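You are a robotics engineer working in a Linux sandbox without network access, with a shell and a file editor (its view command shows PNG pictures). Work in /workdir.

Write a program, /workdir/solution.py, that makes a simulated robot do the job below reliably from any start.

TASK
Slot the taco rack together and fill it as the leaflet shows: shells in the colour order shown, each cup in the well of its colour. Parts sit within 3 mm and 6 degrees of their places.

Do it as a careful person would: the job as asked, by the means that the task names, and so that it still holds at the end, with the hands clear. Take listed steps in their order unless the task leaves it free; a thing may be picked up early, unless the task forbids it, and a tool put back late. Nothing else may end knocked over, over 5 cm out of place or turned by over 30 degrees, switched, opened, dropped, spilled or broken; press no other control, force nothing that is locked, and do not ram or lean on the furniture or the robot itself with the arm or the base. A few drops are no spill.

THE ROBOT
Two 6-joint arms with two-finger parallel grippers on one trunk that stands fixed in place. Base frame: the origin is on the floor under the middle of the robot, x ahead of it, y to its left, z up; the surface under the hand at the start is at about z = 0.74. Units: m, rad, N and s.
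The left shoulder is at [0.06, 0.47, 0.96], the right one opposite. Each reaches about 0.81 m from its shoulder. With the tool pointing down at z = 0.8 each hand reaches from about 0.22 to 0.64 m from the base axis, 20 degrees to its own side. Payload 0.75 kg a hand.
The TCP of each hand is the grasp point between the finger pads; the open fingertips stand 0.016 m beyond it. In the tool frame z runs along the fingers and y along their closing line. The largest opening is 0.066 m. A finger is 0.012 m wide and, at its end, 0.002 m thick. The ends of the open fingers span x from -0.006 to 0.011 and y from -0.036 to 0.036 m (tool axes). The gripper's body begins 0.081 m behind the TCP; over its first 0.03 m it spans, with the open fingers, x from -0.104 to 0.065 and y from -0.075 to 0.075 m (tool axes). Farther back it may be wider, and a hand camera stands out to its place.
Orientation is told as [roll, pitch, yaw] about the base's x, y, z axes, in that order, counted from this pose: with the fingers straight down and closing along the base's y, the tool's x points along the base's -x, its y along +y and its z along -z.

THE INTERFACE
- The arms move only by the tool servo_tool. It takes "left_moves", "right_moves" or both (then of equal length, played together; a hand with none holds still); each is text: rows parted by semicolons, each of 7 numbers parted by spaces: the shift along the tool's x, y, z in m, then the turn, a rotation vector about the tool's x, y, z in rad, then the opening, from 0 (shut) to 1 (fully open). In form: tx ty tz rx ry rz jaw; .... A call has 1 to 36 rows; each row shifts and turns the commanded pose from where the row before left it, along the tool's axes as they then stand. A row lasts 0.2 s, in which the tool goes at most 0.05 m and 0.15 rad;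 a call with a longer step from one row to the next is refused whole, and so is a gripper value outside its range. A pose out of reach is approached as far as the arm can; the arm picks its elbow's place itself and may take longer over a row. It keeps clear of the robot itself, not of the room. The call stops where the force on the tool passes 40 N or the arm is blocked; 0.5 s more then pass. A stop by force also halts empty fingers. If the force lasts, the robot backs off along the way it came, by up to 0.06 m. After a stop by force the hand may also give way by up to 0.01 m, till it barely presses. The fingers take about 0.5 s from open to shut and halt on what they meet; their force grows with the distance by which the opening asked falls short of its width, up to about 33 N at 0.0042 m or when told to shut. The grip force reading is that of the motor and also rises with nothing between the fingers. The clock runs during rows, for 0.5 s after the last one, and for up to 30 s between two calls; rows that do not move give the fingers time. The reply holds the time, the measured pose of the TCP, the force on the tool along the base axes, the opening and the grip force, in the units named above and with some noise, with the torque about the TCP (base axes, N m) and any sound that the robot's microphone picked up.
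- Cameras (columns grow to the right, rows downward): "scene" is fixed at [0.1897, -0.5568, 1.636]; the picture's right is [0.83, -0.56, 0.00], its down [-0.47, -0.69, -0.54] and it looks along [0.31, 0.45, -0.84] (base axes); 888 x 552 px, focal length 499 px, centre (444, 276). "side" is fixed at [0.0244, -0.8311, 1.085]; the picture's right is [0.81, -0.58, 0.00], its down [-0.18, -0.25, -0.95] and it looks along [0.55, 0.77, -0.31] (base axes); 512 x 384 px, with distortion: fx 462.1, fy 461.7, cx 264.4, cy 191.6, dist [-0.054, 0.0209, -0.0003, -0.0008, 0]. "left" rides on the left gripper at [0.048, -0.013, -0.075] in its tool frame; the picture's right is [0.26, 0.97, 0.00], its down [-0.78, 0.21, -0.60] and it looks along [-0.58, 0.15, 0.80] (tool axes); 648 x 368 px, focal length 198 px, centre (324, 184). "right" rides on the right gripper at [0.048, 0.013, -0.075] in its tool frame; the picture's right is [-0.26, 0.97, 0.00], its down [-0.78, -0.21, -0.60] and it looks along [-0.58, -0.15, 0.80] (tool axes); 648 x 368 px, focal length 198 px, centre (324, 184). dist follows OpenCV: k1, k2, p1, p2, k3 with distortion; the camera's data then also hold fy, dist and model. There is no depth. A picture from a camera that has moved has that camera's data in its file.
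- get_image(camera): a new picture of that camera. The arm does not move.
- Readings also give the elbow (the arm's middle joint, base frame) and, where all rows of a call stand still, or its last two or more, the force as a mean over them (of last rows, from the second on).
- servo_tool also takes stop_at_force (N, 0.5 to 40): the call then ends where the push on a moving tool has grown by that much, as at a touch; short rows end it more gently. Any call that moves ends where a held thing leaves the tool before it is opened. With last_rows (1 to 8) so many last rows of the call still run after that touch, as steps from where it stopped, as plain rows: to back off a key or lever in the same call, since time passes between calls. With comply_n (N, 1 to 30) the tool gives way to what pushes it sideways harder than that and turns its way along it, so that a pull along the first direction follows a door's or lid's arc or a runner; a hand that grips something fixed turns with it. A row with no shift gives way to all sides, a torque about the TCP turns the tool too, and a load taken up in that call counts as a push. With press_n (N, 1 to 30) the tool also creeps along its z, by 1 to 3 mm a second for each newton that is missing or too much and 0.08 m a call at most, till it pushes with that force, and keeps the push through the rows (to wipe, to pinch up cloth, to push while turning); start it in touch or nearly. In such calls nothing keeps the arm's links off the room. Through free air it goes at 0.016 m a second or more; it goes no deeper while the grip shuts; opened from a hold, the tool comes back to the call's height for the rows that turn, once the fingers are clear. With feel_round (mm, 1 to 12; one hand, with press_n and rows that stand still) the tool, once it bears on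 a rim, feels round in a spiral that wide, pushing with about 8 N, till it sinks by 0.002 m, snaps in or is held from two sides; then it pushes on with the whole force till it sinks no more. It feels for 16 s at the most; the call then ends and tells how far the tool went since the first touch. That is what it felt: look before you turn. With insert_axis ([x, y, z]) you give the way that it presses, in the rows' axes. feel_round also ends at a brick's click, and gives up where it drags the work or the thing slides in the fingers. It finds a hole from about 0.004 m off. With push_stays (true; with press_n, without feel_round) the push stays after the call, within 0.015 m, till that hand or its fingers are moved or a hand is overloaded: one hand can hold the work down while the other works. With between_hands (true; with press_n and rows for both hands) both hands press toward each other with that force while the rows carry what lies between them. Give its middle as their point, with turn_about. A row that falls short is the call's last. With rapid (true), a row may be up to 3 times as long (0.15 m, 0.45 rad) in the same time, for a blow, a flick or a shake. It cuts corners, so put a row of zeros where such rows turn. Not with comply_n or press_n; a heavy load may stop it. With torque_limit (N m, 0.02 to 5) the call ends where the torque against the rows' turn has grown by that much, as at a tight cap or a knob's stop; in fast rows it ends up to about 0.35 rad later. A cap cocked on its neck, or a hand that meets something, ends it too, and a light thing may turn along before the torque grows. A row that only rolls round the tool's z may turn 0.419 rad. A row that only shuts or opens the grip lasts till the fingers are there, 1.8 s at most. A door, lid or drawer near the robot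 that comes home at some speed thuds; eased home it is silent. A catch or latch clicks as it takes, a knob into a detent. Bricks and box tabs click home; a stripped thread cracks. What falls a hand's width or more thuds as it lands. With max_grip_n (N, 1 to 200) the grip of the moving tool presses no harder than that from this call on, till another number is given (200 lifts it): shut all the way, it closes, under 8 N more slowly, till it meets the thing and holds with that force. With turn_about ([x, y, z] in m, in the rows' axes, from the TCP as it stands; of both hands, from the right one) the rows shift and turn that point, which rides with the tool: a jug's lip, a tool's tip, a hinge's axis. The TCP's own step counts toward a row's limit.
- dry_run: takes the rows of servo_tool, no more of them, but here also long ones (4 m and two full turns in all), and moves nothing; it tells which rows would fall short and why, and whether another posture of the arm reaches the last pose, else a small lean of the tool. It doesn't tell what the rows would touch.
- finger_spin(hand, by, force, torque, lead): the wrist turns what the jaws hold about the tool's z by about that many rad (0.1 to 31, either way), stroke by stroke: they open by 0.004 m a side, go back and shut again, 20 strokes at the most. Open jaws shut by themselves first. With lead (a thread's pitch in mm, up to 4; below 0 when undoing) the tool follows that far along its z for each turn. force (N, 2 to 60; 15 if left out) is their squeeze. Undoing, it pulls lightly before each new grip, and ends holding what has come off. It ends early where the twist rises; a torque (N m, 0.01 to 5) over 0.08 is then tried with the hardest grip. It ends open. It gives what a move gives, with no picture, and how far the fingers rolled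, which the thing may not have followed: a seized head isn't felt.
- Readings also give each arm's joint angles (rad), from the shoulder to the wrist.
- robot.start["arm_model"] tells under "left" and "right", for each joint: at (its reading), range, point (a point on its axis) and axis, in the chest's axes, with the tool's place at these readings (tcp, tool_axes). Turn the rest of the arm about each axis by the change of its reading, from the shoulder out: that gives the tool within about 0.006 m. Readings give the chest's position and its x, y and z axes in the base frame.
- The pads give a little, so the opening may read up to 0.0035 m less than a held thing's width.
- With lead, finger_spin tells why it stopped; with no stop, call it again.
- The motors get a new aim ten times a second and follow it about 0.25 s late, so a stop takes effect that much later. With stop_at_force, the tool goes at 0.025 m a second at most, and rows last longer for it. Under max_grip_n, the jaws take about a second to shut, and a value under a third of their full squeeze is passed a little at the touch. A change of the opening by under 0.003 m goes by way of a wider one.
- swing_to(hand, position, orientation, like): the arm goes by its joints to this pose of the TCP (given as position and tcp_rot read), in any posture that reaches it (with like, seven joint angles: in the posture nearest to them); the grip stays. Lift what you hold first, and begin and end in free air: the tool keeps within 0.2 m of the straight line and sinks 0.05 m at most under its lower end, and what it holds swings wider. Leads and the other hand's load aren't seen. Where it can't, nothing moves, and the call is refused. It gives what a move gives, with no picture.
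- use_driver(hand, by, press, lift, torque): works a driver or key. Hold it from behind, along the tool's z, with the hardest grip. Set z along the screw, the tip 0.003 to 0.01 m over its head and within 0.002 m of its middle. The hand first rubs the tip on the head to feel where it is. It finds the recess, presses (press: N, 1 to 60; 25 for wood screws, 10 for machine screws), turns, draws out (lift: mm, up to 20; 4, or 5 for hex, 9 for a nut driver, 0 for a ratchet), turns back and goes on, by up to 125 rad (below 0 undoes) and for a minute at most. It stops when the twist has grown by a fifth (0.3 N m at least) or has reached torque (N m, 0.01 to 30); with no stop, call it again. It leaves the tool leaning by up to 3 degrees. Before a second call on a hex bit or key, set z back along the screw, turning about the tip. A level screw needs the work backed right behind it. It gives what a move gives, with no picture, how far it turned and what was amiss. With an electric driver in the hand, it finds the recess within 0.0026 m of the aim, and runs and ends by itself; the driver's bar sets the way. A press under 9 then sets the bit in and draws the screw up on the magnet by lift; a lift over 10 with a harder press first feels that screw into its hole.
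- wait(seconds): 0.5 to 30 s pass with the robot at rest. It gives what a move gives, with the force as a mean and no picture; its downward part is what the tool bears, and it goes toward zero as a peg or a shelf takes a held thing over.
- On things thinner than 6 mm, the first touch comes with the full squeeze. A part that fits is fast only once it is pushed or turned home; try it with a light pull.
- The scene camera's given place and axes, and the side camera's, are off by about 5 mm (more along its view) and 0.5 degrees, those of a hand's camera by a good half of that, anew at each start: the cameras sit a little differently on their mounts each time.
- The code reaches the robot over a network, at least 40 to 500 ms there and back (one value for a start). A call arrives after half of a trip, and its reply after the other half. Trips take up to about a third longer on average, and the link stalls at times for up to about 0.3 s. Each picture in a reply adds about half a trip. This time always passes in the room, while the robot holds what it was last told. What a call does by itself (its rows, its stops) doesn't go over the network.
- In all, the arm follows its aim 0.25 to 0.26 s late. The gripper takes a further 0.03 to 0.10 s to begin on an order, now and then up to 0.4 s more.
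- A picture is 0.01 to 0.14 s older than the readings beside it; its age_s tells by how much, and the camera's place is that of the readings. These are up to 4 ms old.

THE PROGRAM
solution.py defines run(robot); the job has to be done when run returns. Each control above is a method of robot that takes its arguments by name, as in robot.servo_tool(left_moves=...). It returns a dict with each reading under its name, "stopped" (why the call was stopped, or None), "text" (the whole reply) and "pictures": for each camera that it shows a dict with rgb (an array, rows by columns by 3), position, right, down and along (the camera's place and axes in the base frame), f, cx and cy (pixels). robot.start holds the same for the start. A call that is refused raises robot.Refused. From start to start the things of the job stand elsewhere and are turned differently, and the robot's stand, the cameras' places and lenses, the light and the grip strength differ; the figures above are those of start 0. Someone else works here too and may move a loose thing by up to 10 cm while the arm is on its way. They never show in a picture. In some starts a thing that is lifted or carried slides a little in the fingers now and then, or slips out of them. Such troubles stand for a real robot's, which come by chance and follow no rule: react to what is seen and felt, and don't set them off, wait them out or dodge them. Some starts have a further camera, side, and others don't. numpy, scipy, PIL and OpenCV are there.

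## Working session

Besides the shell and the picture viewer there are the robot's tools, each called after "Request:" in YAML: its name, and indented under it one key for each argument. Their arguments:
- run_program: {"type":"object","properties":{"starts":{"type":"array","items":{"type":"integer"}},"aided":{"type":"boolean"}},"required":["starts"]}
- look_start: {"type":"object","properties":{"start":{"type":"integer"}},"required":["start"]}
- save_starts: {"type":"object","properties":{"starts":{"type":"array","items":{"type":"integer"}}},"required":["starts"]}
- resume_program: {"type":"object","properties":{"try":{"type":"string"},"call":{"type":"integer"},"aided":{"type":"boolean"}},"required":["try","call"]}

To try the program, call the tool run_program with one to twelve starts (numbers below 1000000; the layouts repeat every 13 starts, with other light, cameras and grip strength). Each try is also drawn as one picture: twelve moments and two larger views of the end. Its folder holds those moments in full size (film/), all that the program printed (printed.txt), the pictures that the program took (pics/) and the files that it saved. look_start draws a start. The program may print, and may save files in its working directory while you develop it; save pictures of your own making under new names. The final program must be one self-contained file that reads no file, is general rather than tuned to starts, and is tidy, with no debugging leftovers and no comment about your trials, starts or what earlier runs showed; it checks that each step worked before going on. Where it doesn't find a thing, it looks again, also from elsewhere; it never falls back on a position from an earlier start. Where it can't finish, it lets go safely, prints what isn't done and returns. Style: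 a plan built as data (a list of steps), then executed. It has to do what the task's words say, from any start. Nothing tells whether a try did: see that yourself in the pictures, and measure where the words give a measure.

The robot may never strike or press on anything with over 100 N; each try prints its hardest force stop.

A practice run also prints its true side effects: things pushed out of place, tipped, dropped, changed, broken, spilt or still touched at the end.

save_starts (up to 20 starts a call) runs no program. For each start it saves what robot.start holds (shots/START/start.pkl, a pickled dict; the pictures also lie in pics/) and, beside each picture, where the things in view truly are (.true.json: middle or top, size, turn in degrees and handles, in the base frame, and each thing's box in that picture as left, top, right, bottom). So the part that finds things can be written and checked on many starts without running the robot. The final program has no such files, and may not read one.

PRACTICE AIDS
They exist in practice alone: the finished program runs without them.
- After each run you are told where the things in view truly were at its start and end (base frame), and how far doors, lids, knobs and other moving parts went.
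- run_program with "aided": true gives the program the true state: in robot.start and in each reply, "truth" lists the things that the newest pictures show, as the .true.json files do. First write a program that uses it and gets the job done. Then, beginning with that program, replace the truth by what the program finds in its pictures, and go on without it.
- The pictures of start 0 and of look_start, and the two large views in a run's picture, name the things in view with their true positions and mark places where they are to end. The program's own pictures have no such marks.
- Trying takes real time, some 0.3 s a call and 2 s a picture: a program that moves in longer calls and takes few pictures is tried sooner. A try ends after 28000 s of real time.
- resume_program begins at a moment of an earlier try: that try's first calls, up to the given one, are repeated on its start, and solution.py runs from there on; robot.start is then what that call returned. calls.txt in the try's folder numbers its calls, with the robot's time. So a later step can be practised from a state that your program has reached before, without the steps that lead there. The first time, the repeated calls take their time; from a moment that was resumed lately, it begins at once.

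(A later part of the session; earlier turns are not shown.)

```bash
cd /workdir; cat dev/src/i_job.py
```

```text
# ---------------------------------------------------------------- the job

SPOTS = grid((0.255, 0.5), (-0.42, 0.43), 0.025)
WIGGLE = np.array([(0, 1.5), (0, -1.5), (1.5, 0), (-1.5, 0), (0, 0)]) * MM
MOST_ASKEW = 5.3 * DEG
MOST_ALLOWANCE = np.array([4, 1.2, 0]) * MM
AWKWARD = 12.0
ELBOW_ROOM = Shape(prism(circle(0.2, count=8), 0, 0.1))


class Job(Bench):
    """The steps of the job, and the ways of handling things that they are made of."""

    def open_seats(self):
        return [seat for seat in SEATS if seat.name not in self.filled]

    def spare_parts(self):
        return [thing for thing in self.parts if thing not in self.filled.values()]

    def left_in(self, seat):
        """The parts that were let go in a seat but are not known to sit well."""
        return [thing for thing in self.spare_parts()
                if thing.kind is seat.kind and thing.bearer is self.board and norm(gap(thing.place, seat.place)[:2]) < 0.03]

    def racked(self):
        return [thing for thing in self.parts if thing.kind.cradle and thing.bearer is self.board]

    # ------------------------------------------------------------ taking and leaving

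    def close_in(self, arm, thing, grip, jaws, top):
        """Bring the open fingers to a grip on a thing, looking at it from above and from just over its top."""
        root, tool = thing.root, thing.pose @ grip
        arm.set_jaws(OPEN, wait=False)
        self.travel(arm, within_reach(arm.side, raised(tool @ frame((0.02, 0, -0.04)), 0.06)), [tool])
        moved = self.sight(arm, arm.look(), root, ROUGHLY)
        if norm(moved[:2]) > 0.02 or abs(moved[5]) * (len(root.kind.twins) < 3) > 10 * DEG:
            raise Trouble(f'the {root.kind.name} has been moved')
        out = Z * (top + 0.012 - carry(grip, TIP)[2])
        arm.set_jaws(jaws, wait=False)
        for _ in range(3):
            above = frame(out) @ thing.pose @ grip
            arm.shift(above)
            picture = arm.look()
            moved = self.sight(arm, picture, root, NEARLY)
            if norm(moved[:2]) > 0.02:
                raise Trouble(f'the {root.kind.name} has been moved')
            if thing is not root:
                self.measure(thing, [picture], freedom(thing.pose, thing.pose, RESTING))
            if norm(moved[:2]) < 5 * MM:
                break
        tool = thing.pose @ grip
        arm.settle(frame(out) @ tool, 1.2 * MM)
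        arm.shift(tool, 0.008)
        if norm(gap(arm.pose, tool)[:3]) > 8.5 * MM:
            arm.shift(frame(out) @ tool)
            raise Trouble(f'the fingers met something on the way to the {thing.kind.name}')

    def pick(self, thing, choice):
        arm, kind = self.arms[choice.side], thing.kind
        grip, jaws = (raised(choice.tool, 6 * MM), RACKED_JAWS) if thing in self.racked() else (choice.tool, kind.jaws)
        self.close_in(arm, thing, grip, jaws, 2 * kind.middle[2])
        arm.close_to(kind.cradle)
        if not kind.widths[0] < arm.width < kind.widths[1]:
            raise Trouble(f'the fingers missed the {kind.name}')
        thing.berth = thing.place, thing.bearer
        thing.place, thing.bearer = inverse(kind.grips.held[choice.grip]), arm
        arm.shift(within_reach(arm.side, raised(arm.goal, 0.055 if kind.cradle else 0.04)), 0.01)
        if not self.holds(arm, thing):
            raise Trouble(f'the {kind.name} did not come up')
        return arm

    def measure_load(self, arm, thing, pictures):
        thing.place = squared(thing.place)
        pads = frame(carry(arm.pose, TIP), thing.pose[:3, :3])
        play = freedom(thing.pose, pads, thing.kind.play * np.repeat([MM, DEG], 3))
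        slack = np.c_[play, arm.wobble(thing.pose, 0.4), pictures[-1].slack_at(thing.pose)]
        return self.measure(thing, pictures, slack).support

    def holds(self, arm, thing):
        """Whether the hand has the thing: the opening tells, but what hangs loosely must also be seen."""
        support = self.measure_load(arm, thing, [arm.look()])
        return thing.kind.widths[0] < arm.width < thing.kind.widths[1] and (support > LIKELY or not thing.kind.cradle)

    def grip_on(self, thing):
        """The tool's pose in a held thing's frame."""
        return inverse(thing.kind.landing(thing.bearer.goal @ thing.place)) @ thing.bearer.goal

    def best_twin(self, arm, thing, pose):
        """The pose, or its twin, at which the arm best leaves what it holds."""
        poses = pose @ thing.kind.twins
        costs = awkwardness(arm.side, poses @ self.grip_on(thing), thing.kind.release, self.surroundings(thing))
        if np.isinf(costs.min()):
            costs = strain(arm.side, poses @ self.grip_on(thing), spare=0.5)
        if np.isinf(costs.min()):
            raise Trouble(f'the {arm.side} arm cannot leave the {thing.kind.name} there')
        return poses[costs.argmin()]

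    def let_go(self, arm, thing, bearer):
        if not thing.kind.cradle:
            arm.relax()
        thing.put(thing.pose, bearer)
        for jaws, rise in ((thing.kind.release, 0.012), (thing.kind.jaws, 0.038)):
            arm.set_jaws(jaws)
            arm.shift(within_reach(arm.side, raised(arm.goal, rise)), 0.008)

    def put_down(self, arm, thing, pose):
        tool = self.best_twin(arm, thing, pose) @ self.grip_on(thing)
        self.travel(arm, within_reach(arm.side, raised(tool, 0.025)), [tool])
        arm.shift(raised(tool, -7 * MM if thing.kind.cradle else -3 * MM), 0.006)
        self.let_go(arm, thing, None)
        thing.place = level(thing.place)

    def tug(self, thing, side, tug):
        arm = self.arms[side]
        self.close_in(arm, thing, tug.way[0], tug.jaws, 2 * thing.kind.middle[2])
        arm.close_to(tug.closed)
        stops = [arm.goal, *(thing.pose @ tug.way[1:])]
        arm.follow([pose for a, b in zip(stops, stops[1:]) for pose in steady_line(a, b, 0.005)])
        arm.set_jaws(tug.jaws)
        thing.place = level(thing.pose @ tug.after)
        arm.shift(within_reach(side, raised(arm.goal, 0.08)), 0.015)
        arm.set_jaws(OPEN)
        self.sight(arm, arm.look(), thing, ROUGHLY * 1.5)

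    def free_poses(self, thing, reserved=()):
        """Poses at which a thing could stand on bare table, clear of the others and of the reserved bodies."""
        ring = np.vstack([circle(radius, count=12) for radius in (0.03, 0.06)])
        points = np.array([at_height(ring + spot, TABLE) for spot in SPOTS])
        bare = lookup(self.scene.tone('table'), self.scene.project(points)) > 0.3
        bare |= ~self.scene.shows(points.reshape(-1, 3)).reshape(bare.shape)
        yaws = np.arange(0, 2 * np.pi / len(thing.kind.twins), 15 * DEG)
        poses = flat(*SPOTS[bare.mean(1) > 0.85].T[..., None], TABLE, yaws).reshape(-1, 4, 4)
        return poses[clearance(carry(poses, thing.kind.points), [*self.bodies(thing), *reserved]) > 0.035]

    def surroundings(self, thing):
        """What the hand must keep clear of to take or leave a thing; shells in the rack leave each other just room."""
        return FURNITURE + self.bodies(thing, *(self.racked() if thing in self.racked() else ()))

    def stop_over(self, thing, end, reserved=()):
        """(cost, spot) of the best place on the table for a thing on its way to a pose."""
        return best_stopover(thing.kind, thing.pose, end, self.free_poses(thing, reserved), self.surroundings(thing))

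    def free_hand(self, arm):
        """Put what a hand holds down on the handiest bare spot."""
        thing = self.load(arm)
        poses = (self.free_poses(thing)[:, None] @ thing.kind.twins).reshape(-1, 4, 4)
        costs = awkwardness(arm.side, poses @ self.grip_on(thing), thing.kind.release, self.surroundings(thing))
        costs += 10 * np.linalg.norm(poses[:, :3, 3] - thing.pose[:3, 3], axis=1)
        if not np.isfinite(costs).any():
            raise Trouble(f'there is no room to put the {thing.kind.name} down')
        self.put_down(arm, thing, poses[costs.argmin()])

    def move(self, thing, spot):
        self.put_down(self.pick(thing, best_carry(thing.kind, thing.pose, spot, self.surroundings(thing))), thing, spot)

    def move_aside(self, thing, board, reserved):
        """Move a thing clear of the reserved bodies, best to where it is handy for its seat with the board at a pose."""
        for _ in range(4):
            if not self.loosen(thing):
                break
        for end in (board @ seat_for(thing).place, None):
            spot = self.stop_over(thing, end, reserved)[1]
            if spot is not None:
                return self.move(thing, spot)
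        raise Trouble(f'the {thing.kind.name} cannot be moved aside')

    def loosen(self, thing):
        """Tug at a shell that is hard to take, if that helps; tells whether it did."""
        now = handiness(thing, thing.pose, self.surroundings(thing))
        if not thing.kind.cradle or thing.bearer is not None or now < AWKWARD:
            return False
        cost, side, tug = best_tug(thing, self.surroundings(thing))
        if cost + PARKING_COST < now:
            self.tug(thing, side, tug)
        return cost + PARKING_COST < now

    def make_room(self, thing):
        """Move a loose thing away from one that can't be got at; tells whether there was one to move."""
        around = (ELBOW_ROOM, level(thing.pose))
        near = [other for other in self.spare_parts() if other.bearer is None and other is not thing
                and clearance(carry(other.pose, other.kind.points), [around]) < 0]
        for other in sorted(near, key=lambda other: norm(gap(other.pose, thing.pose)[:3])):
            if self.loosen(other):
                return True
            if np.isfinite(handiness(other, other.pose, self.surroundings(other))):
                self.move_aside(other, self.board.pose, [around])
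                return True
        return False

    # ------------------------------------------------------------ what has fallen

    def turn_over(self, thing):
        """Take a fallen cup with the fingers tilted one way and leave it with them tilted the other way.

        Where the arms can't do that, it is first laid down at a handier place.
        """
        kind, bodies = thing.kind, self.surroundings(thing)
        spots = np.unique(self.free_poses(thing)[:, :3, 3], axis=0)
        if not len(spots):
            raise Trouble(f'there is no room to turn the {kind.name}')
        spots = spots[np.argsort(np.linalg.norm(spots - thing.pose[:3, 3], axis=1))[:80:4]]
        end = best_end(kind, thing.pose, (frame(spots)[:, None] @ ALL_ROUND[::2] @ kind.righted).reshape(-1, 4, 4), bodies)
        direct = best_carry(kind, thing.pose, end, bodies).cost
        cost, spot = self.stop_over(thing, end) if direct > AWKWARD else (np.inf, None)
        if np.isinf(min(direct, cost)):
            raise Trouble(f'no arm can turn the {kind.name}')
        self.move(thing, spot if cost + PARKING_COST < direct else end)

    def stand_up(self, thing):
        for _ in range(6):
            self.examine(thing)
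            thing.upset = thing.kind.righted is not None
            if not thing.upset:
                return
            self.turn_over(thing)
        raise Trouble(f'the {thing.kind.name} would not stand up')

    def take_stock(self):
        """Find what is lost, and stand up what has fallen over."""
        self.survey()
        for thing in self.parts:
            if thing.upset and thing.bearer is None:
                self.stand_up(thing)

    def write_off(self, thing):
        """Reckon with a thing that has left the fingers: right over its berth it has dropped back in, else it is lost."""
        place, bearer = thing.berth
        if bearer and norm(gap(thing.pose, bearer.pose @ place)[:2]) < 0.015:
            thing.place, thing.bearer = thing.berth
        else:
            thing.lose()

    # ------------------------------------------------------------ sliding the board

    def pull(self, haul):
        arm, (grip, jaws, _) = self.arms[haul.side], haul.pinch
        self.close_in(arm, self.board, grip, jaws, BOARD_TOP + 0.01)
        if norm(gap(self.board.pose, haul.way[0])[:2]) < 0.01:
            arm.set_jaws(0)
            if not 0.009 < arm.width < 0.032:
                raise Trouble('the fingers missed the board')
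            if self.in_the_way(self.other(arm), haul.way @ grip, hand_points(jaws)):
                self.park(self.other(arm))
            for leg in np.array_split(haul.way[1:haul.steps + 1], (haul.steps + 3) // 4):
                board, hand = level(self.board.pose), arm.pose
                stops = [arm.goal] + [within_reach(arm.side, pose @ inverse(board) @ arm.goal) for pose in leg]
                arm.follow([pose for a, b in zip(stops, stops[1:]) for pose in steady_line(a, b, 0.009)])
                self.board.place = level(arm.pose @ inverse(hand) @ board)
                self.sight(arm, arm.look(), self.board, NEARLY * (1, 1, 0, 0, 0, 4))
                astray = carry(self.board.pose, BOARD.corners) - carry(leg[-1], BOARD.corners)
                if np.linalg.norm(astray, axis=1).max() > 0.04:
                    break
            arm.relax()
            arm.set_jaws(jaws)
        arm.shift(within_reach(arm.side, raised(arm.goal, 0.08)))
        arm.set_jaws(OPEN)
        self.sight(arm, arm.look(), self.board, ROUGHLY)

    def haul(self, seats, worth):
        """Pull the board toward where the seats can be filled, if that saves enough; tells whether it did."""
        self.take_stock()
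        later = [seat for seat in self.open_seats() if seat not in seats]
        haul = plan_haul(self.board, seats, later, self.spare_parts(), self.things, worth)
        if haul:
            hands = [body for pose in haul.way[:haul.steps + 1:2] for body in hand_bodies(OPEN, pose @ haul.pinch[0])]
            for thing in haul.in_the_way:
                self.move_aside(thing, haul.way[-1], [*hands, *((BOARD, pose) for pose in haul.way)])
            self.pull(haul)
        return bool(haul)

    def bring_board(self, seats):
        """Slide the board to where the arms can fill the seats, first moving aside what stands in its way."""
        for worth in np.arange(1, 12, 1.5):
            if not self.haul(seats, worth):
                return

    # ------------------------------------------------------------ setting parts in

    def fetch(self, seat):
        """Take a part for a seat, by way of a stop on the table if that is much easier; returns the arm that has it."""
        for _ in range(10):
            end, kind = self.board.pose @ seat.place, seat.kind
            things = self.left_in(seat) or [thing for thing in self.spare_parts() if thing.kind is kind]
            ease, handiest = cheapest((handiness(thing, thing.pose, self.surroundings(thing)), thing) for thing in things)
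            if ease > AWKWARD and any(self.loosen(thing) for thing in things):
                continue
            if np.isinf(ease):
                if handiest.bearer is self.board or not any(self.make_room(thing) for thing in things):
                    raise Trouble(f'no arm can get at the {kind.name}')
                continue
            choice, thing = min(((best_carry(kind, thing.pose, end, self.surroundings(thing)), thing) for thing in things),
                                key=lambda option: option[0].cost)
            if choice.cost > PARKING_COST + 1 and kind.stands:
                cost, spot, other = cheapest((*self.stop_over(thing, end), thing) for thing in things)
                if cost + PARKING_COST < choice.cost:
                    self.move(other, spot)
                    continue
            if np.isfinite(choice.cost):
                return self.pick(thing, choice)
            if not self.haul([seat], worth=-np.inf):
                break
        raise Trouble(f'no arm can take a {kind.name} to its place')

    def check_load(self, arm, thing, watchers):
        """Measure where the held part is; returns its pose in the board's frame."""
        if self.measure_load(arm, thing, self.pictures_of_rack([*watchers, arm])) < LIKELY and not self.holds(arm, thing):
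            raise Trouble(f'the {thing.kind.name} is not in the fingers')
        return inverse(self.board.pose) @ thing.pose

    def tool_for(self, thing, place):
        return self.board.pose @ place @ self.grip_on(thing)

    def line_up(self, arm, thing, watchers, place):
        self.check_load(arm, thing, watchers)
        for _ in range(3):
            arm.settle(self.tool_for(thing, place), 0.7 * MM)
            seen = thing.kind.landing(self.check_load(arm, thing, watchers))
            miss = carry(inverse(place) @ seen, thing.kind.sole) - thing.kind.sole
            if abs(miss[:, :2]).max() < 1.3 * MM and (thing.kind.cradle or np.ptp(miss[:, 2]) < 3 * MM):
                return

    def lower(self, arm, thing, watchers, place):
        """Take a part down through its stages, wiggling it where it catches; tells whether it went all the way."""
        def sunk(stage):
            return thing.kind.height(inverse(place) @ self.check_load(arm, thing, watchers)) < stage.gate

        def go(offsets, pace):
            stops = [arm.goal] + [self.tool_for(thing, place @ offset) for offset in offsets]
            arm.follow([pose for a, b in zip(stops, stops[1:]) for pose in steady_line(a, b, pace)])

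        thing.gauged = None
        for stage in thing.kind.stages:
            go(stage.way, 3 * MM)
            if not sunk(stage):
                sole = carry(inverse(self.board.pose @ place) @ thing.pose, thing.kind.sole)[:, 2].mean()
                go([frame((x, y, max(sole - 6 * MM, stage.way[-1][2, 3]))) for x, y in WIGGLE] + [stage.way[-1]], 1 * MM)
                if not sunk(stage):
                    return False
        return True

    def set_in(self, arm, thing, seat):
        """Set the held part in its seat, with the other hand's camera watching, and let it go there."""
        kind = thing.kind
        place = inverse(self.board.pose) @ self.best_twin(arm, thing, self.board.pose @ seat.place)
        tools = [self.tool_for(thing, place @ offset) for offset in (raised(kind.hover, 0.015), SAME)]
        self.travel(arm, tools[0], tools)
        thing.berth = place, self.board
        sweep = [body for tool in (tools[1], raised(tools[0], 0.03)) for body in hand_bodies(kind.release, tool)]
        watcher, halfway = self.other(arm), self.board.pose @ place @ between(SAME, kind.hover, 0.5)
        watchers = [watcher] if self.watch(watcher, thing, halfway, sweep) else []
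        allowance = np.zeros(3)
        for leeway in np.array([0.6, 0.68, 0.76, 0.85, 0.85]) * kind.leeway:
            aim = place @ frame(allowance)
            self.line_up(arm, thing, watchers, aim @ kind.hover)
            if self.lower(arm, thing, watchers, aim):
                if not kind.cradle or self.sits(thing, seat, self.pictures_of_rack([*watchers, arm]), leeway):
                    self.let_go(arm, thing, self.board)
                    return watchers
                miss = carry(inverse(self.board.pose @ place) @ thing.pose, kind.middle)
                allowance = np.clip(allowance - np.clip(0.6 * miss, -2 * MM, 2 * MM), -MOST_ALLOWANCE, MOST_ALLOWANCE)
            arm.shift(raised(arm.goal, kind.hover[2, 3] + 5 * MM), 0.008)
        raise Trouble(f'the {kind.name} would not go in')

    def sits(self, thing, seat, pictures, leeway=None):
        """Whether the pictures show a part down in its seat: within a leeway of its middle, or else safely near."""
        kind, home = thing.kind, self.board.pose @ seat.place
        support = self.measure(thing, pictures, freedom(thing.pose, thing.pose @ frame(kind.middle), LOOSE)).support
        off = inverse(home) @ thing.pose
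        if support < LIKELY or abs(kind.height(off)) > kind.stages[-1].gate or lean_of(off) > 2 * MOST_ASKEW:
            return False
        thing.put(home @ flat(*off[:2, 3], 0, yaw_of(off)), thing.bearer)
        doubt = self.gauge(thing, pictures)
        distance, angle = misplacement(kind, thing.pose, home)
        return distance < (leeway or kind.leeway - doubt) and angle < MOST_ASKEW

    def close_look(self, thing):
        """Pictures of a part on the board from both hands, each placed to see it well."""
        self.withdraw()
        watchers = [arm for arm in self.arms.values() if self.watch(arm, thing, thing.pose)]
        if not watchers:
            raise Trouble(f'no camera can be brought to the {thing.kind.name}')
        watchers.sort(key=lambda arm: -norm(gap(arm.pose, thing.pose)[:3]))
        return self.pictures_of_rack(watchers)

    def install(self, seat):
        """Fill a seat, unless a second look shows that the part that was left there sits well after all."""
        self.take_stock()
        for thing in self.left_in(seat):
            if self.sits(thing, seat, self.close_look(thing)):
                break
        else:
            arm = next((arm for arm in self.arms.values() if self.load(arm)), None) or self.fetch(seat)
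            thing = self.load(arm)
            self.reviewed.clear()
            watchers = self.set_in(arm, thing, seat)
            if not self.sits(thing, seat, self.pictures_of_rack([*watchers, arm])):
                raise Trouble(f'the {thing.kind.name} does not sit well')
        self.filled[seat.name] = thing

    def review(self, seat):
        """Look at a part again if the rack has been touched since, and set it in anew if it has shifted."""
        if seat in self.reviewed:
            return
        thing = self.filled.get(seat.name)
        if not (thing and self.sits(thing, seat, self.close_look(thing), 0.87 * seat.kind.leeway)):
            self.filled.pop(seat.name, None)
            self.install(seat)
        self.reviewed.add(seat)

    def withdraw(self):
        for arm in self.arms.values():
            self.park(arm)

    def recover(self, afresh):
        """After trouble, get the hands into free air and put down what they hold; a plate only to start afresh."""
        for arm in self.arms.values():
            load = self.load(arm)
            if not load and arm.width < 0.058:
                arm.set_jaws(arm.width + 0.008)
            self.lift_clear(arm)
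            if load and not self.holds(arm, load):
                self.write_off(load)
            if not arm.on_track:
                arm.swing(arm.pose)
        for arm in self.arms.values():
            if self.load(arm) and (afresh or self.load(arm).kind.stands):
                self.free_hand(arm)


Step = namedtuple('Step', 'name action arguments', defaults=[()])
TRIES = 8
PLAN = [
    Step('calibrate on the board', Job.calibrate),
    Step('slide the board to where the rack can be built', Job.bring_board, (RACK_SEATS,)),
    *(Step(f'set in {seat.name}', Job.install, (seat,)) for seat in RACK_SEATS),
    Step('slide the board to where the rack can be filled', Job.bring_board, (FILLING_SEATS,)),
    *(Step(f'set in {seat.name}', Job.install, (seat,)) for seat in FILLING_SEATS),
    *(Step(f'{verb} {seat.name}', Job.review, (seat,)) for verb in ('check', 'recheck') for seat in FILLING_SEATS),
    Step('take the hands away', Job.withdraw),
]
GIVING_UP = Step('put everything down and take the hands away', Job.withdraw)


def carry_out(job, step, tries=range(TRIES)):
    """Do a step, trying again after trouble; tells whether it was done."""
    for attempt in tries:
        try:
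            if attempt:
                job.recover(afresh=attempt >= TRIES - 2)
            step.action(job, *step.arguments)
            return True
        except (Trouble, job.robot.Refused) as trouble:
            print(f'{step.name}: {trouble}')
    return False


def run(robot):
    job = Job(robot)
    for index, step in enumerate(PLAN):
        if not carry_out(job, step):
            carry_out(job, GIVING_UP, range(TRIES, TRIES + 3))
            print('Not done: ' + '; '.join(step.name for step in PLAN[index:]))
            return
    print('The taco rack is built and filled.')
```

```bash
cd /workdir; cat dev/src/f_things.py; cat dev/src/c_kit.py
```

```text
# ---------------------------------------------------------------- the things, and how each is held and set in

TIP = np.array([3, 0, 14.5]) * MM
STANDING = frame(Z * TABLE)
SHELL_JAWS, RACKED_JAWS, CRADLE = 0.045, 0.041, 0.0322
ROCKER = 0.037  # how far over its sole lies the point that a hanging shell levels itself about
HALF_TURNS = flat(0, 0, 0, np.array([0, np.pi]))
ALL_ROUND = flat(0, 0, 0, np.arange(24) * 15 * DEG)
RIGHTING = 70 * DEG  # how far a fallen cup is turned at a time, from where it rolls on to its next posture

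# tool: where the hand goes to take the thing; held: where it is once the thing has settled between the pads
Grips = namedtuple('Grips', 'tool held cost')
# way: poses of a part in its seat's frame; gate: the height that it must have sunk below at their end
Stage = namedtuple('Stage', 'way gate')
# way: poses of the tool in a shell's frame; jaws, closed: the opening before and on the way; after: where the shell ends
Tug = namedtuple('Tug', 'way jaws closed after cost')


@dataclass(eq=False)
class Kind:
    name: str
    shape: Shape
    key: tuple  # a colour, and a point that shows it
    twins: np.ndarray  # the turns that leave it looking the same
    grips: Grips = None
    jaws: float = OPEN  # the opening to take it with
    release: float = OPEN  # the opening to let it go with
    widths: tuple = (0, 0)  # between which the opening reads while it is held
    hover: np.ndarray = None  # where it is lined up, in its seat's frame
    stages: tuple = ()
    stands: bool = False  # whether it may be put down on the table
    cradle: float = 0.0  # the opening at which it hangs between the fingers, if it must not be squeezed
    play: tuple = (2, 0.6, 2, 1.2, 3, 0.8)  # how far it may be off in the fingers, in mm and degrees on its own axes
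    leeway: float = 5 * MM  # how far off it may seem once it has sunk into a seat, most of which leave it no play
    reach: int = 3  # within how many pixels of where they should be its edges are first sought
    righted: np.ndarray = None  # if it has fallen over: where it is when turned toward upright, in its own frame
    postures: tuple = ()  # the kinds for the ways in which it may land and still be set upright again

    def __post_init__(self):
        self.points = spread_over(self.shape, max(0.015, self.shape.radius / 8))
        self.sole = self.shape.corners[self.shape.corners[:, 2] < 0.1 * MM]
        self.middle = (self.shape.corners.min(0) + self.shape.corners.max(0)) / 2

    def height(self, pose):
        """How high its sole is at a pose: at the highest, or in the middle if it hangs free to level itself."""
        return pose[2, 3] if self.cradle else carry(pose, self.sole)[:, 2].max()

    def landing(self, pose):
        """The pose that counts for setting it down: what hangs can't be levelled by the hand, but levels itself."""
        return flat(*pose[:3, 3], yaw_of(pose)) @ frame(-X * ROCKER * pose[2, 0]) if self.cradle else pose


@dataclass(eq=False)
class Seat:
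    name: str
    kind: Kind
    place: np.ndarray  # in the board's frame


class Thing:
    """A thing whose place is told in the frame of its bearer: another thing, an arm, or (None) the room."""

    def __init__(self, kind, place=frame((9, 0, TABLE)), bearer=None):
        self.kind, self.place, self.bearer, self.lost = kind, place, bearer, bearer is None
        self.gauged = None  # while it is down in a seat: its place on the board and the slack in that, as measured so far
        self.berth = place, bearer  # where it was last taken from, or is being set in
        self.upset = False  # whether it may have fallen over

    @property
    def pose(self):
        return self.place if self.bearer is None else self.bearer.pose @ self.place

    @property
    def body(self):
        return self.kind.shape, self.pose

    @property
    def root(self):
        return self.bearer.root if isinstance(self.bearer, Thing) else self

    def put(self, pose, bearer):
        self.place, self.bearer = pose if bearer is None else inverse(bearer.pose) @ pose, bearer

    def lose(self):
        self.put(level(self.pose), None)
        self.lost, self.upset = True, bool(self.kind.postures)


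def level(pose):
    return flat(*pose[:2, 3], TABLE, yaw_of(pose))


def pinch(point, tilt, heading=0.0):
    """The tool's pose with its fingertips at a point, closing across the heading."""
    return pointing(point, heading, tilt) @ frame(-TIP)


def squared(place):
    """A held thing's place in the tool frame, put midway between the pads and parallel to them."""
    across = place[:3, 1]
    return frame(place[:3, 3] * (1, 0, 1), turn(np.cross(across, Y * np.sign(across[1]))) @ place[:3, :3])


def collect(choices):
    return Grips(*map(np.array, zip(*choices)))


def plate_grips():
    return collect((pinch((0, 0, 0.026), tilt * DEG),) * 2 + (((tilt - 10) / 30) ** 2,) for tilt in range(-20, 41, 10))


def cup_grips():
    return collect((pointing((0, 0, 0.033), 0, tilt * DEG),) * 2 + (((tilt - 10) / 25) ** 2,) for tilt in range(0, 41, 10))


def fallen_cup_grips(point):
    tilts = (-30, -24, 0, 20, 40, 46)
    return collect((pointing(point, heading, tilt * DEG),) * 2 + (0,) for heading in (0, np.pi) for tilt in tilts)


def cradling(tilt, along=0.0):
    """A shell is brittle. The fingers close loosely round it, and as they rise its flared rims lodge between them."""
    rims = np.array([-6.8 if tilt else 2.5, 0, -2]) * MM
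    held = pointing((along, 0, 0.061 - 7 * along ** 2), 0, tilt * DEG) @ frame(-rims)
    return raised(held, -15 * MM), held


def shell_grips():
    return collect((*cradling(tilt), (tilt / 18) ** 2) for tilt in (0, 12, 24, 35, 42, 48))


def shell_tugs():
    """Ways to bring a far shell nearer: one open finger swings it round by its end, or it is drawn along the table."""
    bites = {0: 0.012, 20: 0.012, 40: 0.012, 55: 0.008}  # for each skew, how far the finger goes past the shell's end
    for end, wall, skew, tilt in itertools.product(HALF_TURNS, (1, -1), bites, (20, 33, 40, 46)):
        heading = wall * skew * DEG
        tool = flat(-0.068, wall * 0.010, 0.008, heading) @ pinch((bites[skew], wall * (0.009 - OPEN / 2), 0), tilt * DEG)
        entry, stroke = about(Z, heading) @ X * -0.016, about(Z, 0.4 * heading) @ Y * -wall * 0.055
        swung = flat(0.05, 0, 0, wall * (22 - skew / 8) * DEG) @ frame(X * (skew / 4000 - 0.05))
        way = frame([entry, *np.outer((0, 0.5, 1, 0.85), stroke)]) @ tool
        yield Tug(end @ way, OPEN, OPEN, end @ swung @ end, cost=(skew / 35) ** 2)
    for end, tilt in itertools.product(HALF_TURNS, (35, 42, 48)):
        way = frame([(0, 0, 0), (0, 0, 0.02), (-0.06, 0, 0.02), (-0.06, 0, 0.003)]) @ cradling(tilt, -0.02)[0]
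        yield Tug(end @ way, SHELL_JAWS, CRADLE, end @ frame(X * -0.06) @ end, cost=0)


def board_pinches():
    """(tool, opening, cost) of the pinches on the web between the wells and on the walls round them."""
    walls = [(0.1285, 0, 0, 0.050, 0.5)]
    for side in (1, -1):
        walls += [(0.1613, 0.035 * side, np.pi / 2, 0.040, 1), (0.1285, 0.066 * side, 0, 0.038, 1)]
    tilts = np.array([-15, 0, 15, 30, 40]) * DEG
    for (x, y, heading, jaws, cost), flip, tilt in itertools.product(walls, (0, np.pi), tilts):
        point = carry(flat(x, y, 10 * MM + 5 * MM * abs(np.sin(tilt)), heading + flip), X * 3 * MM * np.tan(tilt))
        yield pinch(point, tilt, heading=heading + flip), jaws, cost + (tilt / 0.5) ** 2


def over(height, across=0.0, lean=0.0):
    """A pose near a seat, in mm and degrees."""
    return frame((0, across * MM, height * MM), about(X, -lean * DEG))


def shell_kind(tone):
    return Kind(f'{tone} shell', make_shell(tone), (tone, (0, 0, 0.03)), HALF_TURNS, shell_grips(), SHELL_JAWS, 0.038,
                (CRADLE - 1.5 * MM, CRADLE + 1.5 * MM), over(38), (Stage([over(9)], 0.016), Stage([over(-4)], 0.004)),
                stands=True, cradle=CRADLE, play=(3, 0.8, 4, 2, 4, 1.5), leeway=2.9 * MM, reach=7)


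def cup_kind(tone, glaze):
    """The kind of an upright cup, with those for when it lies on its side and on its rim."""
    grasp = dict(jaws=OPEN, release=0.0615, widths=(0.044, 0.060), stands=True)
    postures = [Kind(f'{tone} cup', make_cup(glaze, 0), (tone, (0, 0, 0.035)), ALL_ROUND, cup_grips(),
                     hover=over(14), stages=(Stage([over(-5)], 0.004),), **grasp)]
    for word, lean, twins, held_at in (('toppled', 81 * DEG, SAME[None], 0.028), ('upturned', np.pi, ALL_ROUND, 0.017)):
        rest = cup_resting(lean)
        postures.append(Kind(f'{word} {tone} cup', make_cup(glaze, lean), (glaze, (0, 0, 0.03)), twins,
                             fallen_cup_grips(carry(rest, Z * held_at)),
                             righted=cup_resting(lean - RIGHTING) @ inverse(rest), **grasp))
    for kind in postures:
        kind.postures = tuple(postures)
    return postures[0]


BOARD_KIND = Kind('board', BOARD, ('red', (*WELLS['red'], 0.015)), SAME[None])
HOLDER_KIND = Kind('holder', HOLDER, ('orange', (0, -0.0175, 0.04)), SAME[None])
LEAFLET_KIND = Kind('leaflet', LEAFLET, ('paper', (0.066, 0, 0.13)), SAME[None])
TURNTABLE_KIND = Kind('turntable', TURNTABLE, ('wood', (0, 0.088, 0.014)), SAME[None])
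# A foot comes down leaning, with one edge in its slot, and is pushed to the slot's far side before it is set upright.
FOOT_KIND = Kind('cross foot', FOOT, ('orange', (0, 0, 0.02)), HALF_TURNS, plate_grips(), 0.022, 0.018, (0.002, 0.008),
                 over(14, -1.8, 4), (Stage([over(4, -1.8, 4), over(3, 3.2, 4), over(0, 1.5), over(-5)], 0.0038),))
RAIL_KIND = Kind('notched rail', RAIL, ('teal', (0, 0, 0.01)), HALF_TURNS, plate_grips(), 0.022, 0.018, (0.002, 0.008),
                 over(42), (Stage([over(23)], 0.030), Stage([over(5)], 0.011), Stage([over(-4)], 0.004)))
YELLOW_SHELL, PURPLE_SHELL = shell_kind('yellow'), shell_kind('purple')
RED_CUP, GREEN_CUP = cup_kind('red', 'salsa'), cup_kind('green', 'green')
BOARD_PINCHES = list(board_pinches())
SHELL_TUGS = list(shell_tugs())

HOLDER_STOCK = [(FOOT_KIND, -0.0525), (FOOT_KIND, -0.0175), (RAIL_KIND, 0.0175), (RAIL_KIND, 0.0525)]
LOOSE_STOCK = [YELLOW_SHELL, YELLOW_SHELL, PURPLE_SHELL, PURPLE_SHELL, RED_CUP, GREEN_CUP]

# The leaflet's steps, as places in the board's frame. Bays count from the end without wells.
SEATS = [
    Seat('the outer cross foot', FOOT_KIND, flat(SLOTS[0], 0, 0.011, np.pi / 2)),
    Seat('the inner cross foot', FOOT_KIND, flat(SLOTS[1], 0, 0.011, np.pi / 2)),
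    Seat('the first rail', RAIL_KIND, flat(-0.036, -0.0304, 0.018, 0)),
    Seat('the second rail', RAIL_KIND, flat(-0.036, 0.0304, 0.018, 0)),
    Seat('a yellow shell in bay 1', YELLOW_SHELL, flat(-0.111, 0, 0.032, np.pi / 2)),
    Seat('a yellow shell in bay 3', YELLOW_SHELL, flat(-0.011, 0, 0.032, np.pi / 2)),
    Seat('a purple shell in bay 2', PURPLE_SHELL, flat(-0.061, 0, 0.032, np.pi / 2)),
    Seat('a purple shell in bay 4', PURPLE_SHELL, flat(0.039, 0, 0.032, np.pi / 2)),
    Seat('the red cup', RED_CUP, flat(*WELLS['red'], 0.011, 0)),
    Seat('the green cup', GREEN_CUP, flat(*WELLS['green'], 0.011, 0)),
]
RACK_SEATS, FILLING_SEATS = SEATS[:4], SEATS[4:]


def seat_for(thing):
    return next(seat for seat in SEATS if seat.kind is thing.kind)


def misplacement(kind, place, seat_place):
    """How far a part's middle is from its seat's, and by what angle it is turned from it."""
    off = inverse(seat_place) @ place
    angle = lean_of(off) if len(kind.twins) > 2 else min(norm(turn_of((off @ twin)[:3, :3])) for twin in kind.twins)
    return norm(carry(off, kind.middle) - kind.middle), angle


# ---------------------------------------------------------------- the kit, measured in m or mm

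TABLE = 0.74
TABLE_FRONT = 0.17
PLATE = 5 * MM
BOARD_SIZE = (0.340, 0.146, 0.018)
BOARD_TOP = BOARD_SIZE[2]
SLOTS = (-0.149, 0.077)
SLOT_SIZE = (6 * MM, 0.102)
WELLS = {'red': (0.1285, 0.035), 'green': (0.1285, -0.035)}
RING_RADIUS = 0.0305
CUP_RINGS = np.array([at_height(circle(radius * MM, count=36), z * MM)
                      for radius, z in ((20.8, 0), (24, 11), (26.6, 27), (28, 40), (25, 40), (24.6, 35))])


def make_board():
    length, width, _ = BOARD_SIZE
    bend = 0.010
    quarters = circle(bend, count=16)
    outline = np.vstack([np.roll(quarters, 4 - 4 * i, 0)[:5] + corner
                         for i, corner in enumerate(oblong(length - 2 * bend, width - 2 * bend))])
    lines = []
    for x in SLOTS:
        lines += drawn(oblong(*SLOT_SIZE, (x, 0)), BOARD_TOP, 'dark')
    for colour, centre in WELLS.items():
        lines += drawn(circle(RING_RADIUS, centre), BOARD_TOP, colour)
    return Shape(prism(outline, 0, BOARD_TOP), 'wood', lines, creases=False)


def cup_resting(lean):
    """The pose of a cup that leans toward x by an angle, with its middle over the origin and its lowest point at z = 0."""
    pose = frame(rotation=about(Y, lean)) @ frame(Z * -0.02)
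    return raised(pose, -carry(pose, CUP_RINGS.reshape(-1, 3))[:, 2].min())


def make_cup(tone, lean):
    return Shape(skin([carry(cup_resting(lean), ring) for ring in CUP_RINGS]), tone)


def make_shell(tone):
    rings, wall = [], 2.2
    for angle in np.linspace(0, np.pi, 25):
        x, z = -68 * np.cos(angle), 2.5 + 58.5 * abs(np.sin(angle)) ** 1.07
        y = 9.8 + 0.13 * z
        half = [(9.8, 0), (y, z), (y - wall, z), (10.1 - wall, wall)]
        rings.append(np.array([(x, y, z) for y, z in half] + [(x, -y, z) for y, z in half[::-1]]) * MM)
    return Shape(skin(rings), tone, creases=False)


BOARD = make_board()
FOOT = plate([(48.3, 0), (50, 1.7), (50, 36.7), (44.7, 42), (35.1, 42), (33.6, 38.9), (33.6, 22), (27.2, 22),
              (27.2, 38.9), (25.7, 42)], 'orange')
RAIL = plate([(108, 0), (110, 3), (110, 15.7), (116.2, 15.7), (116.2, 3), (118.2, 0), (127, 0), (127, 38), (121, 44)]
             + [(bay + x, z) for bay in (75, 25) for x, z in
                ((18.3, 44), (15.4, 40.3), (11.6, 14), (-11.6, 14), (-15.4, 40.3), (-18.3, 44))], 'teal')
HOLDER = Shape(prism(oblong(0.080, 0.137), 0, 0.022))
TURNTABLE = Shape(prism(circle(0.097), 0, 0.014) + [face for centre in circle(0.08, count=8)
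                                                    for face in prism(oblong(MM, MM, centre), 0.014, 0.038)],
                  lines=drawn(circle(0.097), 0.014, 'wood'))
LEAFLET = Shape(prism([(0, 0), (0.004, 0), (0.138, 0.265), (0.134, 0.265)], -0.21, 0.21, (X, Z, -Y)),
                'paper', spacing=4 * MM)


def make_finger(side):
    """A finger, a little oversize, with its tip's inner edge in the plane y = 0."""
    sections = [(17, -2.5, 9.5, -0.7, 2.7), (-24, -17, 17, 2.8, 20.2), (-38, -22, 20.5, 4.3, 25),
                (-42.5, -24, 25, 4.8, 26.5), (-49, -26, 28.5, 5.3, 26.5), (-56, -28, 28, 6, 26.5),
                (-61, -28, 23, 6.3, 27), (-72, -28, 23, 6.3, 40)]
    rings = [np.array([(back, inner, z), (back, outer, z), (front, outer, z), (front, inner, z)]) * [1, side, 1] * MM
             for z, back, front, inner, outer in sections]
    return Shape(skin([ring[::side] for ring in rings]))


def make_finger_edges(side):
    """The straight edges of a finger that its hand's camera sees against the table."""
    edges = [((-3.01, 0.26, 11.58), (-24.58, 6.23, -48.26), -X), ((9.03, 4.56, 10.41), (15.9, 19.15, -23.42), X + Y / 3),
             ((24.12, 8.71, -44.31), (23.95, 20.05, -42.66), X + Z), ((7.43, 0.01, 15.73), (-0.07, -0.2, 15.32), Z),
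             ((5.98, 7.36, -55.81), (13.88, 7.56, -55.74), Z)]
    mirror = np.array([1, side, 1])
    return Shape([], lines=[(a * mirror * MM, b * mirror * MM, X - Z, out * mirror, 'grey') for a, b, out in edges],
                 spacing=0.7 * MM)


FINGERS = {side: make_finger(side) for side in (1, -1)}
FINGER_EDGES = {side: make_finger_edges(side) for side in (1, -1)}
PALM = Shape(prism(oblong(0.169, 0.150, (-0.0195, 0)), -0.130, -0.081))
WRIST = Shape(prism(circle(0.055, count=8), -0.260, -0.130))
LINK = Shape(prism(circle(0.05, count=8), -0.04, 0.33))
TRUNK = (Shape(prism(oblong(0.4, 1.6, (TABLE_FRONT - 0.2, 0)), TABLE, 0.858)), SAME)
FURNITURE = [(Shape(prism(oblong(2, 3), TABLE - 0.04, TABLE)), SAME), TRUNK]
PALM_POINTS = np.vstack([spread_over(PALM, 0.03), WRIST.corners])
FINGER_POINTS = np.array([(3 + side * (5 + 0.28 * back), 2 + 0.39 * back, 15.5 - back)
                          for back in np.arange(0, 70, 7) for side in (-1, 1)]) * MM


def pair(fingers, width, tool=SAME):
    return [(shape, tool @ frame(Y * side * width / 2)) for side, shape in fingers.items()]


def hand_bodies(width, tool):
    return pair(FINGERS, width, tool) + [(PALM, tool), (WRIST, tool)]


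def finger_points(width):
    return np.vstack([(FINGER_POINTS + Y * width / 2) * (1, side, 1) for side in (1, -1)])
```

```bash
cd /workdir; grep -n "EXAMINED\|TIPPED\|PRINT\|STEP\|pick\|put down\|cand.*cup" runs/042_start236/notes.txt | cut -c1-170 | tail -50; echo; grep -n "EXAMINED\|TIPPED\|PRINT\|STEP\|pick\|put down\|fit.*cup" runs/042_start231/notes.txt | cut -c1-190 | tail -50; ls runs/042_start236
```

```text
1:[0 0s] STEP calibrate on the board
10:[3 4s]   cand red cup 0.60 [ 52 -61] T[ -81 -507    0] y0 t0 | 0.47 [ 65 -23] T[ 168 -137    0] y0 t0
11:[3 4s]   cand green cup 0.23 [ 60 -21] T[  75 -289    0] y0 t0
26:[38 122s] STEP tip
32:[39 122s]   cand red cup 0.53 [ 53 -62] T[ -79 -521    0] y0 t0 | 0.44 [ 65 -24] T[ 173 -145    0] y0 t0
33:[39 122s]   cand green cup 0.23 [ 60 -22] T[  73 -295    0] y0 t0
35:[42 152s]   cand red cup 0.78 [ 48 -10] T[-1 -6  0] y0 t0 | 0.56 [ 53 -62] T[ -81 -521    0] y0 t0 | 0.41 [ 65 -24] T[ 173 -145    0] y0 t0
36:[42 152s]   cand green cup 0.68 [46  5] T[ 3 -6  0] y0 t0 | 0.25 [50 29] T[ 39 234   0] y0 t0
37:[42 152s] pick red cup right cost 1.44 grip 4 [ 48.  -10.3]
43:[52 177s] put down red cup [ 49.6 -15.4]
45:[63 209s]   cand red cup 0.64 [ 46 -14] T[-13   2  -6] y-0 t72 | 0.50 [ 48 -14] T[ 4  2 -6] y-0 t72 | 0.32 [ 64 -21] T[160 -68  -6] y-0 t72
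46:[63 209s]   cand toppled red cup 0.62 [ 47 -15] T[-10  -2  -6] y-0 t72 | 0.34 [ 49 -14] T[  6 -13  -6] y0 t72 | 0.29 [ 61 -20] T[  21 -150   -6] y0 t72 | 0.23 [ 49 -17
47:[63 209s]   cand upturned red cup 0.69 [ 48 -15] T[ 5 -5 -6] y-0 t72 | 0.31 [ 63 -21] T[150 -64  -6] y-0 t72
48:[65 217s]   cand red cup 0.54 [ 47 -14] T[-10   7  -6] y-0 t72
49:[65 217s]   cand toppled red cup 0.50 [ 47 -14] T[-2  7 -6] y0 t72 | 0.35 [ 46 -10] T[-19  48  -6] y-0 t72 | 0.27 [ 62 -23] T[166  35  -6] y0 t72
50:[65 217s]   cand upturned red cup 0.53 [ 46 -13] T[-14  16  -6] y-0 t72 | 0.27 [ 45 -11] T[-23  32  -6] y-0 t72
51:[65 217s] EXAMINED upturned red cup [ 48.1 -14.9] -0.11 T[ 5 -5 -6] y-0 t72
52:[65 217s] TIPPED
53:[65 217s] STEP stock
54:[67 225s]   cand red cup 0.57 [ 53 -62] T[ -66 -476   -6] y-0 t72 | 0.45 [ 65 -24] T[176 -98  -6] y-0 t72
55:[67 225s]   cand toppled red cup 0.62 [ 53 -62] T[  54 -479   -6] y-0 t72 | 0.52 [ 66 -23] T[190 -73  -6] y-0 t72 | 0.41 [60 17] T[326 -82  -6] y0 t72
56:[67 225s]   cand upturned red cup 0.27 [ 54 -63] T[  60 -485   -6] y-0 t72 | 0.23 [ 68 -22] T[202 -72  -6] y-0 t72
57:[70 234s]   cand red cup 0.57 [ 53 -62] T[ -67 -476   -6] y-0 t72 | 0.54 [ 47 -15] T[ -5 -10  -6] y-0 t72 | 0.42 [ 65 -24] T[176 -98  -6] y-0 t72 | 0.32 [ 49 -14] T[13
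58:[70 234s]   cand toppled red cup 0.71 [ 48 -15] T[-6  5 -6] y0 t72 | 0.62 [ 53 -62] T[  59 -478   -6] y-0 t72 | 0.53 [ 66 -23] T[189 -73  -6] y-0 t72 | 0.36 [60 17] T[
59:[70 234s]   cand upturned red cup 0.60 [ 48 -14] T[ 9  7 -6] y-0 t72 | 0.28 [ 54 -63] T[  60 -484   -6] y-0 t72 | 0.23 [ 68 -22] T[203 -72  -6] y-0 t72
60:[73 244s]   cand red cup 0.73 [ 48 -14] T[ 0  2 -6] y-0 t72
61:[73 244s]   cand toppled red cup 0.58 [ 47 -14] T[-4 -1 -6] y-0 t72 | 0.45 [ 49 -13] T[  9 -19  -6] y0 t72 | 0.29 [ 60 -22] T[ 80 122  -6] y0 t72
62:[73 244s]   cand upturned red cup 0.61 [ 48 -14] T[ 9  7 -6] y-0 t72 | 0.24 [ 60 -21] T[124 -70  -6] y-0 t72
63:[76 257s]   cand red cup 0.44 [ 47 -14] T[-1  2 -6] y-0 t72
64:[76 257s]   cand toppled red cup 0.49 [ 48 -15] T[-3  2 -6] y-0 t72
65:[76 257s]   cand upturned red cup 0.40 [ 47 -13] T[-1 13 -6] y-0 t72
66:[76 257s] EXAMINED red cup [ 47.6 -14.2] -0.35 T[ 0  2 -6] y-0 t72
67:[76 257s] STEP away
68:[77 264s] PRINT The taco rack is built and filled.
69:[78 264s] PRINT END -- -- -- -- -- -- -- -- -- --
70:[78 264s] PRINT wall 387 cpu 79 MB 372

1:[0 0s] STEP calibrate on the board
26:[37 119s] STEP tip
34:[38 119s] pick green cup right cost 2.56 grip 4 [ 44.6 -34.3]
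35:[40 148s]   fit r green cup merit 0.74 sup 0.81 96 [-1.7 -0.6 -0.2][0.  0.  0.1] T[-2 -3  0] y-0 t0
36:[42 150s]   fit r green cup merit 0.67 sup 0.65 106 [ 0.2 -0.7 -0.2][ 0.  0. -0.] T[-2 -4  0] y-0 t0
40:[46 160s] PRINT tip: the right arm stopped: stopped in row 7 (right hand): the held thing left the tool; the commanded pose is now the measured one
47:[51 168s] pick green cup right cost 2.68 grip 4 [ 44.4 -34.2]
48:[53 177s]   fit r green cup merit 0.74 sup 0.80 97 [-1.9  0.2 -0.3][0. 0. 0.] T[-2 -4  0] y-0 t0
49:[55 179s]   fit r green cup merit 0.68 sup 0.67 112 [ 0.4 -0.8 -0.2][ 0.  0. -0.] T[-2 -4  0] y-0 t0
53:[60 188s] put down green cup [ 48.  -31.4]
61:[73 228s] EXAMINED upturned green cup [ 49.2 -29.5] 0.21 T[12 -4 -6] y0 t73
62:[73 228s] TIPPED
63:[73 228s] STEP stock
73:[80 254s] EXAMINED toppled green cup [ 47.8 -28.4] 10.32 T[-1  7  2] y19 t73
74:[80 254s] pick toppled green cup right cost 0.27 grip 1 [ 47.8 -28.4]
75:[82 260s]   fit r toppled green cup merit 0.44 sup 0.30 25 [-0.4 -6.3  0. ][-0.   0.  -0.5] T[-2  1  2] y19 t73
77:[82 260s]   fit r toppled green cup merit 0.52 sup 0.38 32 [-0.2  0.3  0. ][-0.   0.  -0.7] T[5 1 2] y27 t73
78:[82 260s]   fit r toppled green cup merit 0.49 sup 0.36 30 [ -8.2 -14.7   0. ][-0.   0.  -0.1] T[-4  1  2] y-52 t73
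79:[82 260s] PRINT stock: the toppled green cup has been moved
87:[88 280s] EXAMINED toppled green cup [ 47.7 -27.7] 22.49 T[ 3 14  2] y31 t73
88:[88 280s] pick toppled green cup right cost 1.24 grip 1 [ 47.7 -27.7]
89:[90 287s]   fit r toppled green cup merit 0.40 sup 0.25 20 [  0.4 -12.9   0. ][-0.  -0.  -0.6] T[-2  2  2] y31 t73
91:[90 287s]   fit r toppled green cup merit 0.51 sup 0.36 31 [-0.1 -0.   0. ][-0.   0.  -0.4] T[5 2 2] y26 t73
92:[90 287s] PRINT stock: the toppled green cup has been moved
100:[96 307s] EXAMINED toppled green cup [ 47.7 -27.6] 22.53 T[ 4 15  2] y32 t73
101:[96 307s] pick toppled green cup right cost 1.39 grip 1 [ 47.7 -27.6]
102:[98 313s]   fit r toppled green cup merit 0.41 sup 0.27 22 [ -0.6 -12.2   0. ][-0.  -0.  -0.2] T[-2  4  2] y31 t73
104:[98 313s]   fit r toppled green cup merit 0.54 sup 0.41 34 [-0.2  0.   0. ][-0.   0.  -0.5] T[5 2 2] y26 t73
105:[98 313s] PRINT stock: the toppled green cup has been moved
113:[104 332s] EXAMINED upturned green cup [ 49.1 -29.3] 0.22 T[11 -3 -6] y0 t73
114:[104 332s] pick upturned green cup right cost 0.09 grip 6 [ 49.1 -29.3]
115:[106 341s]   fit r upturned green cup merit 0.57 sup 0.46 26 [-11.   -5.2   0. ][-0.  0. -0.] T[ 0 -8 -6] y0 t73
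116:[108 343s]   fit r upturned green cup merit 0.57 sup 0.46 39 [-0.7 -0.2 -0. ][-0.  0.  0.] T[-1 -8 -6] y0 t73
141:    self.put_down(self.pick(thing, best_carry(thing.kind, thing.pose, spot, self.surroundings(thing))), thing, spot)
145:  File "solution.py", line 1999, in pick
160:[114 354s] PRINT wall 445 cpu 89 MB 369
calls.txt
checks.pkl
film
film.png
log.pkl
notes.txt
pics
printed.txt
solution.py
views.pkl
```

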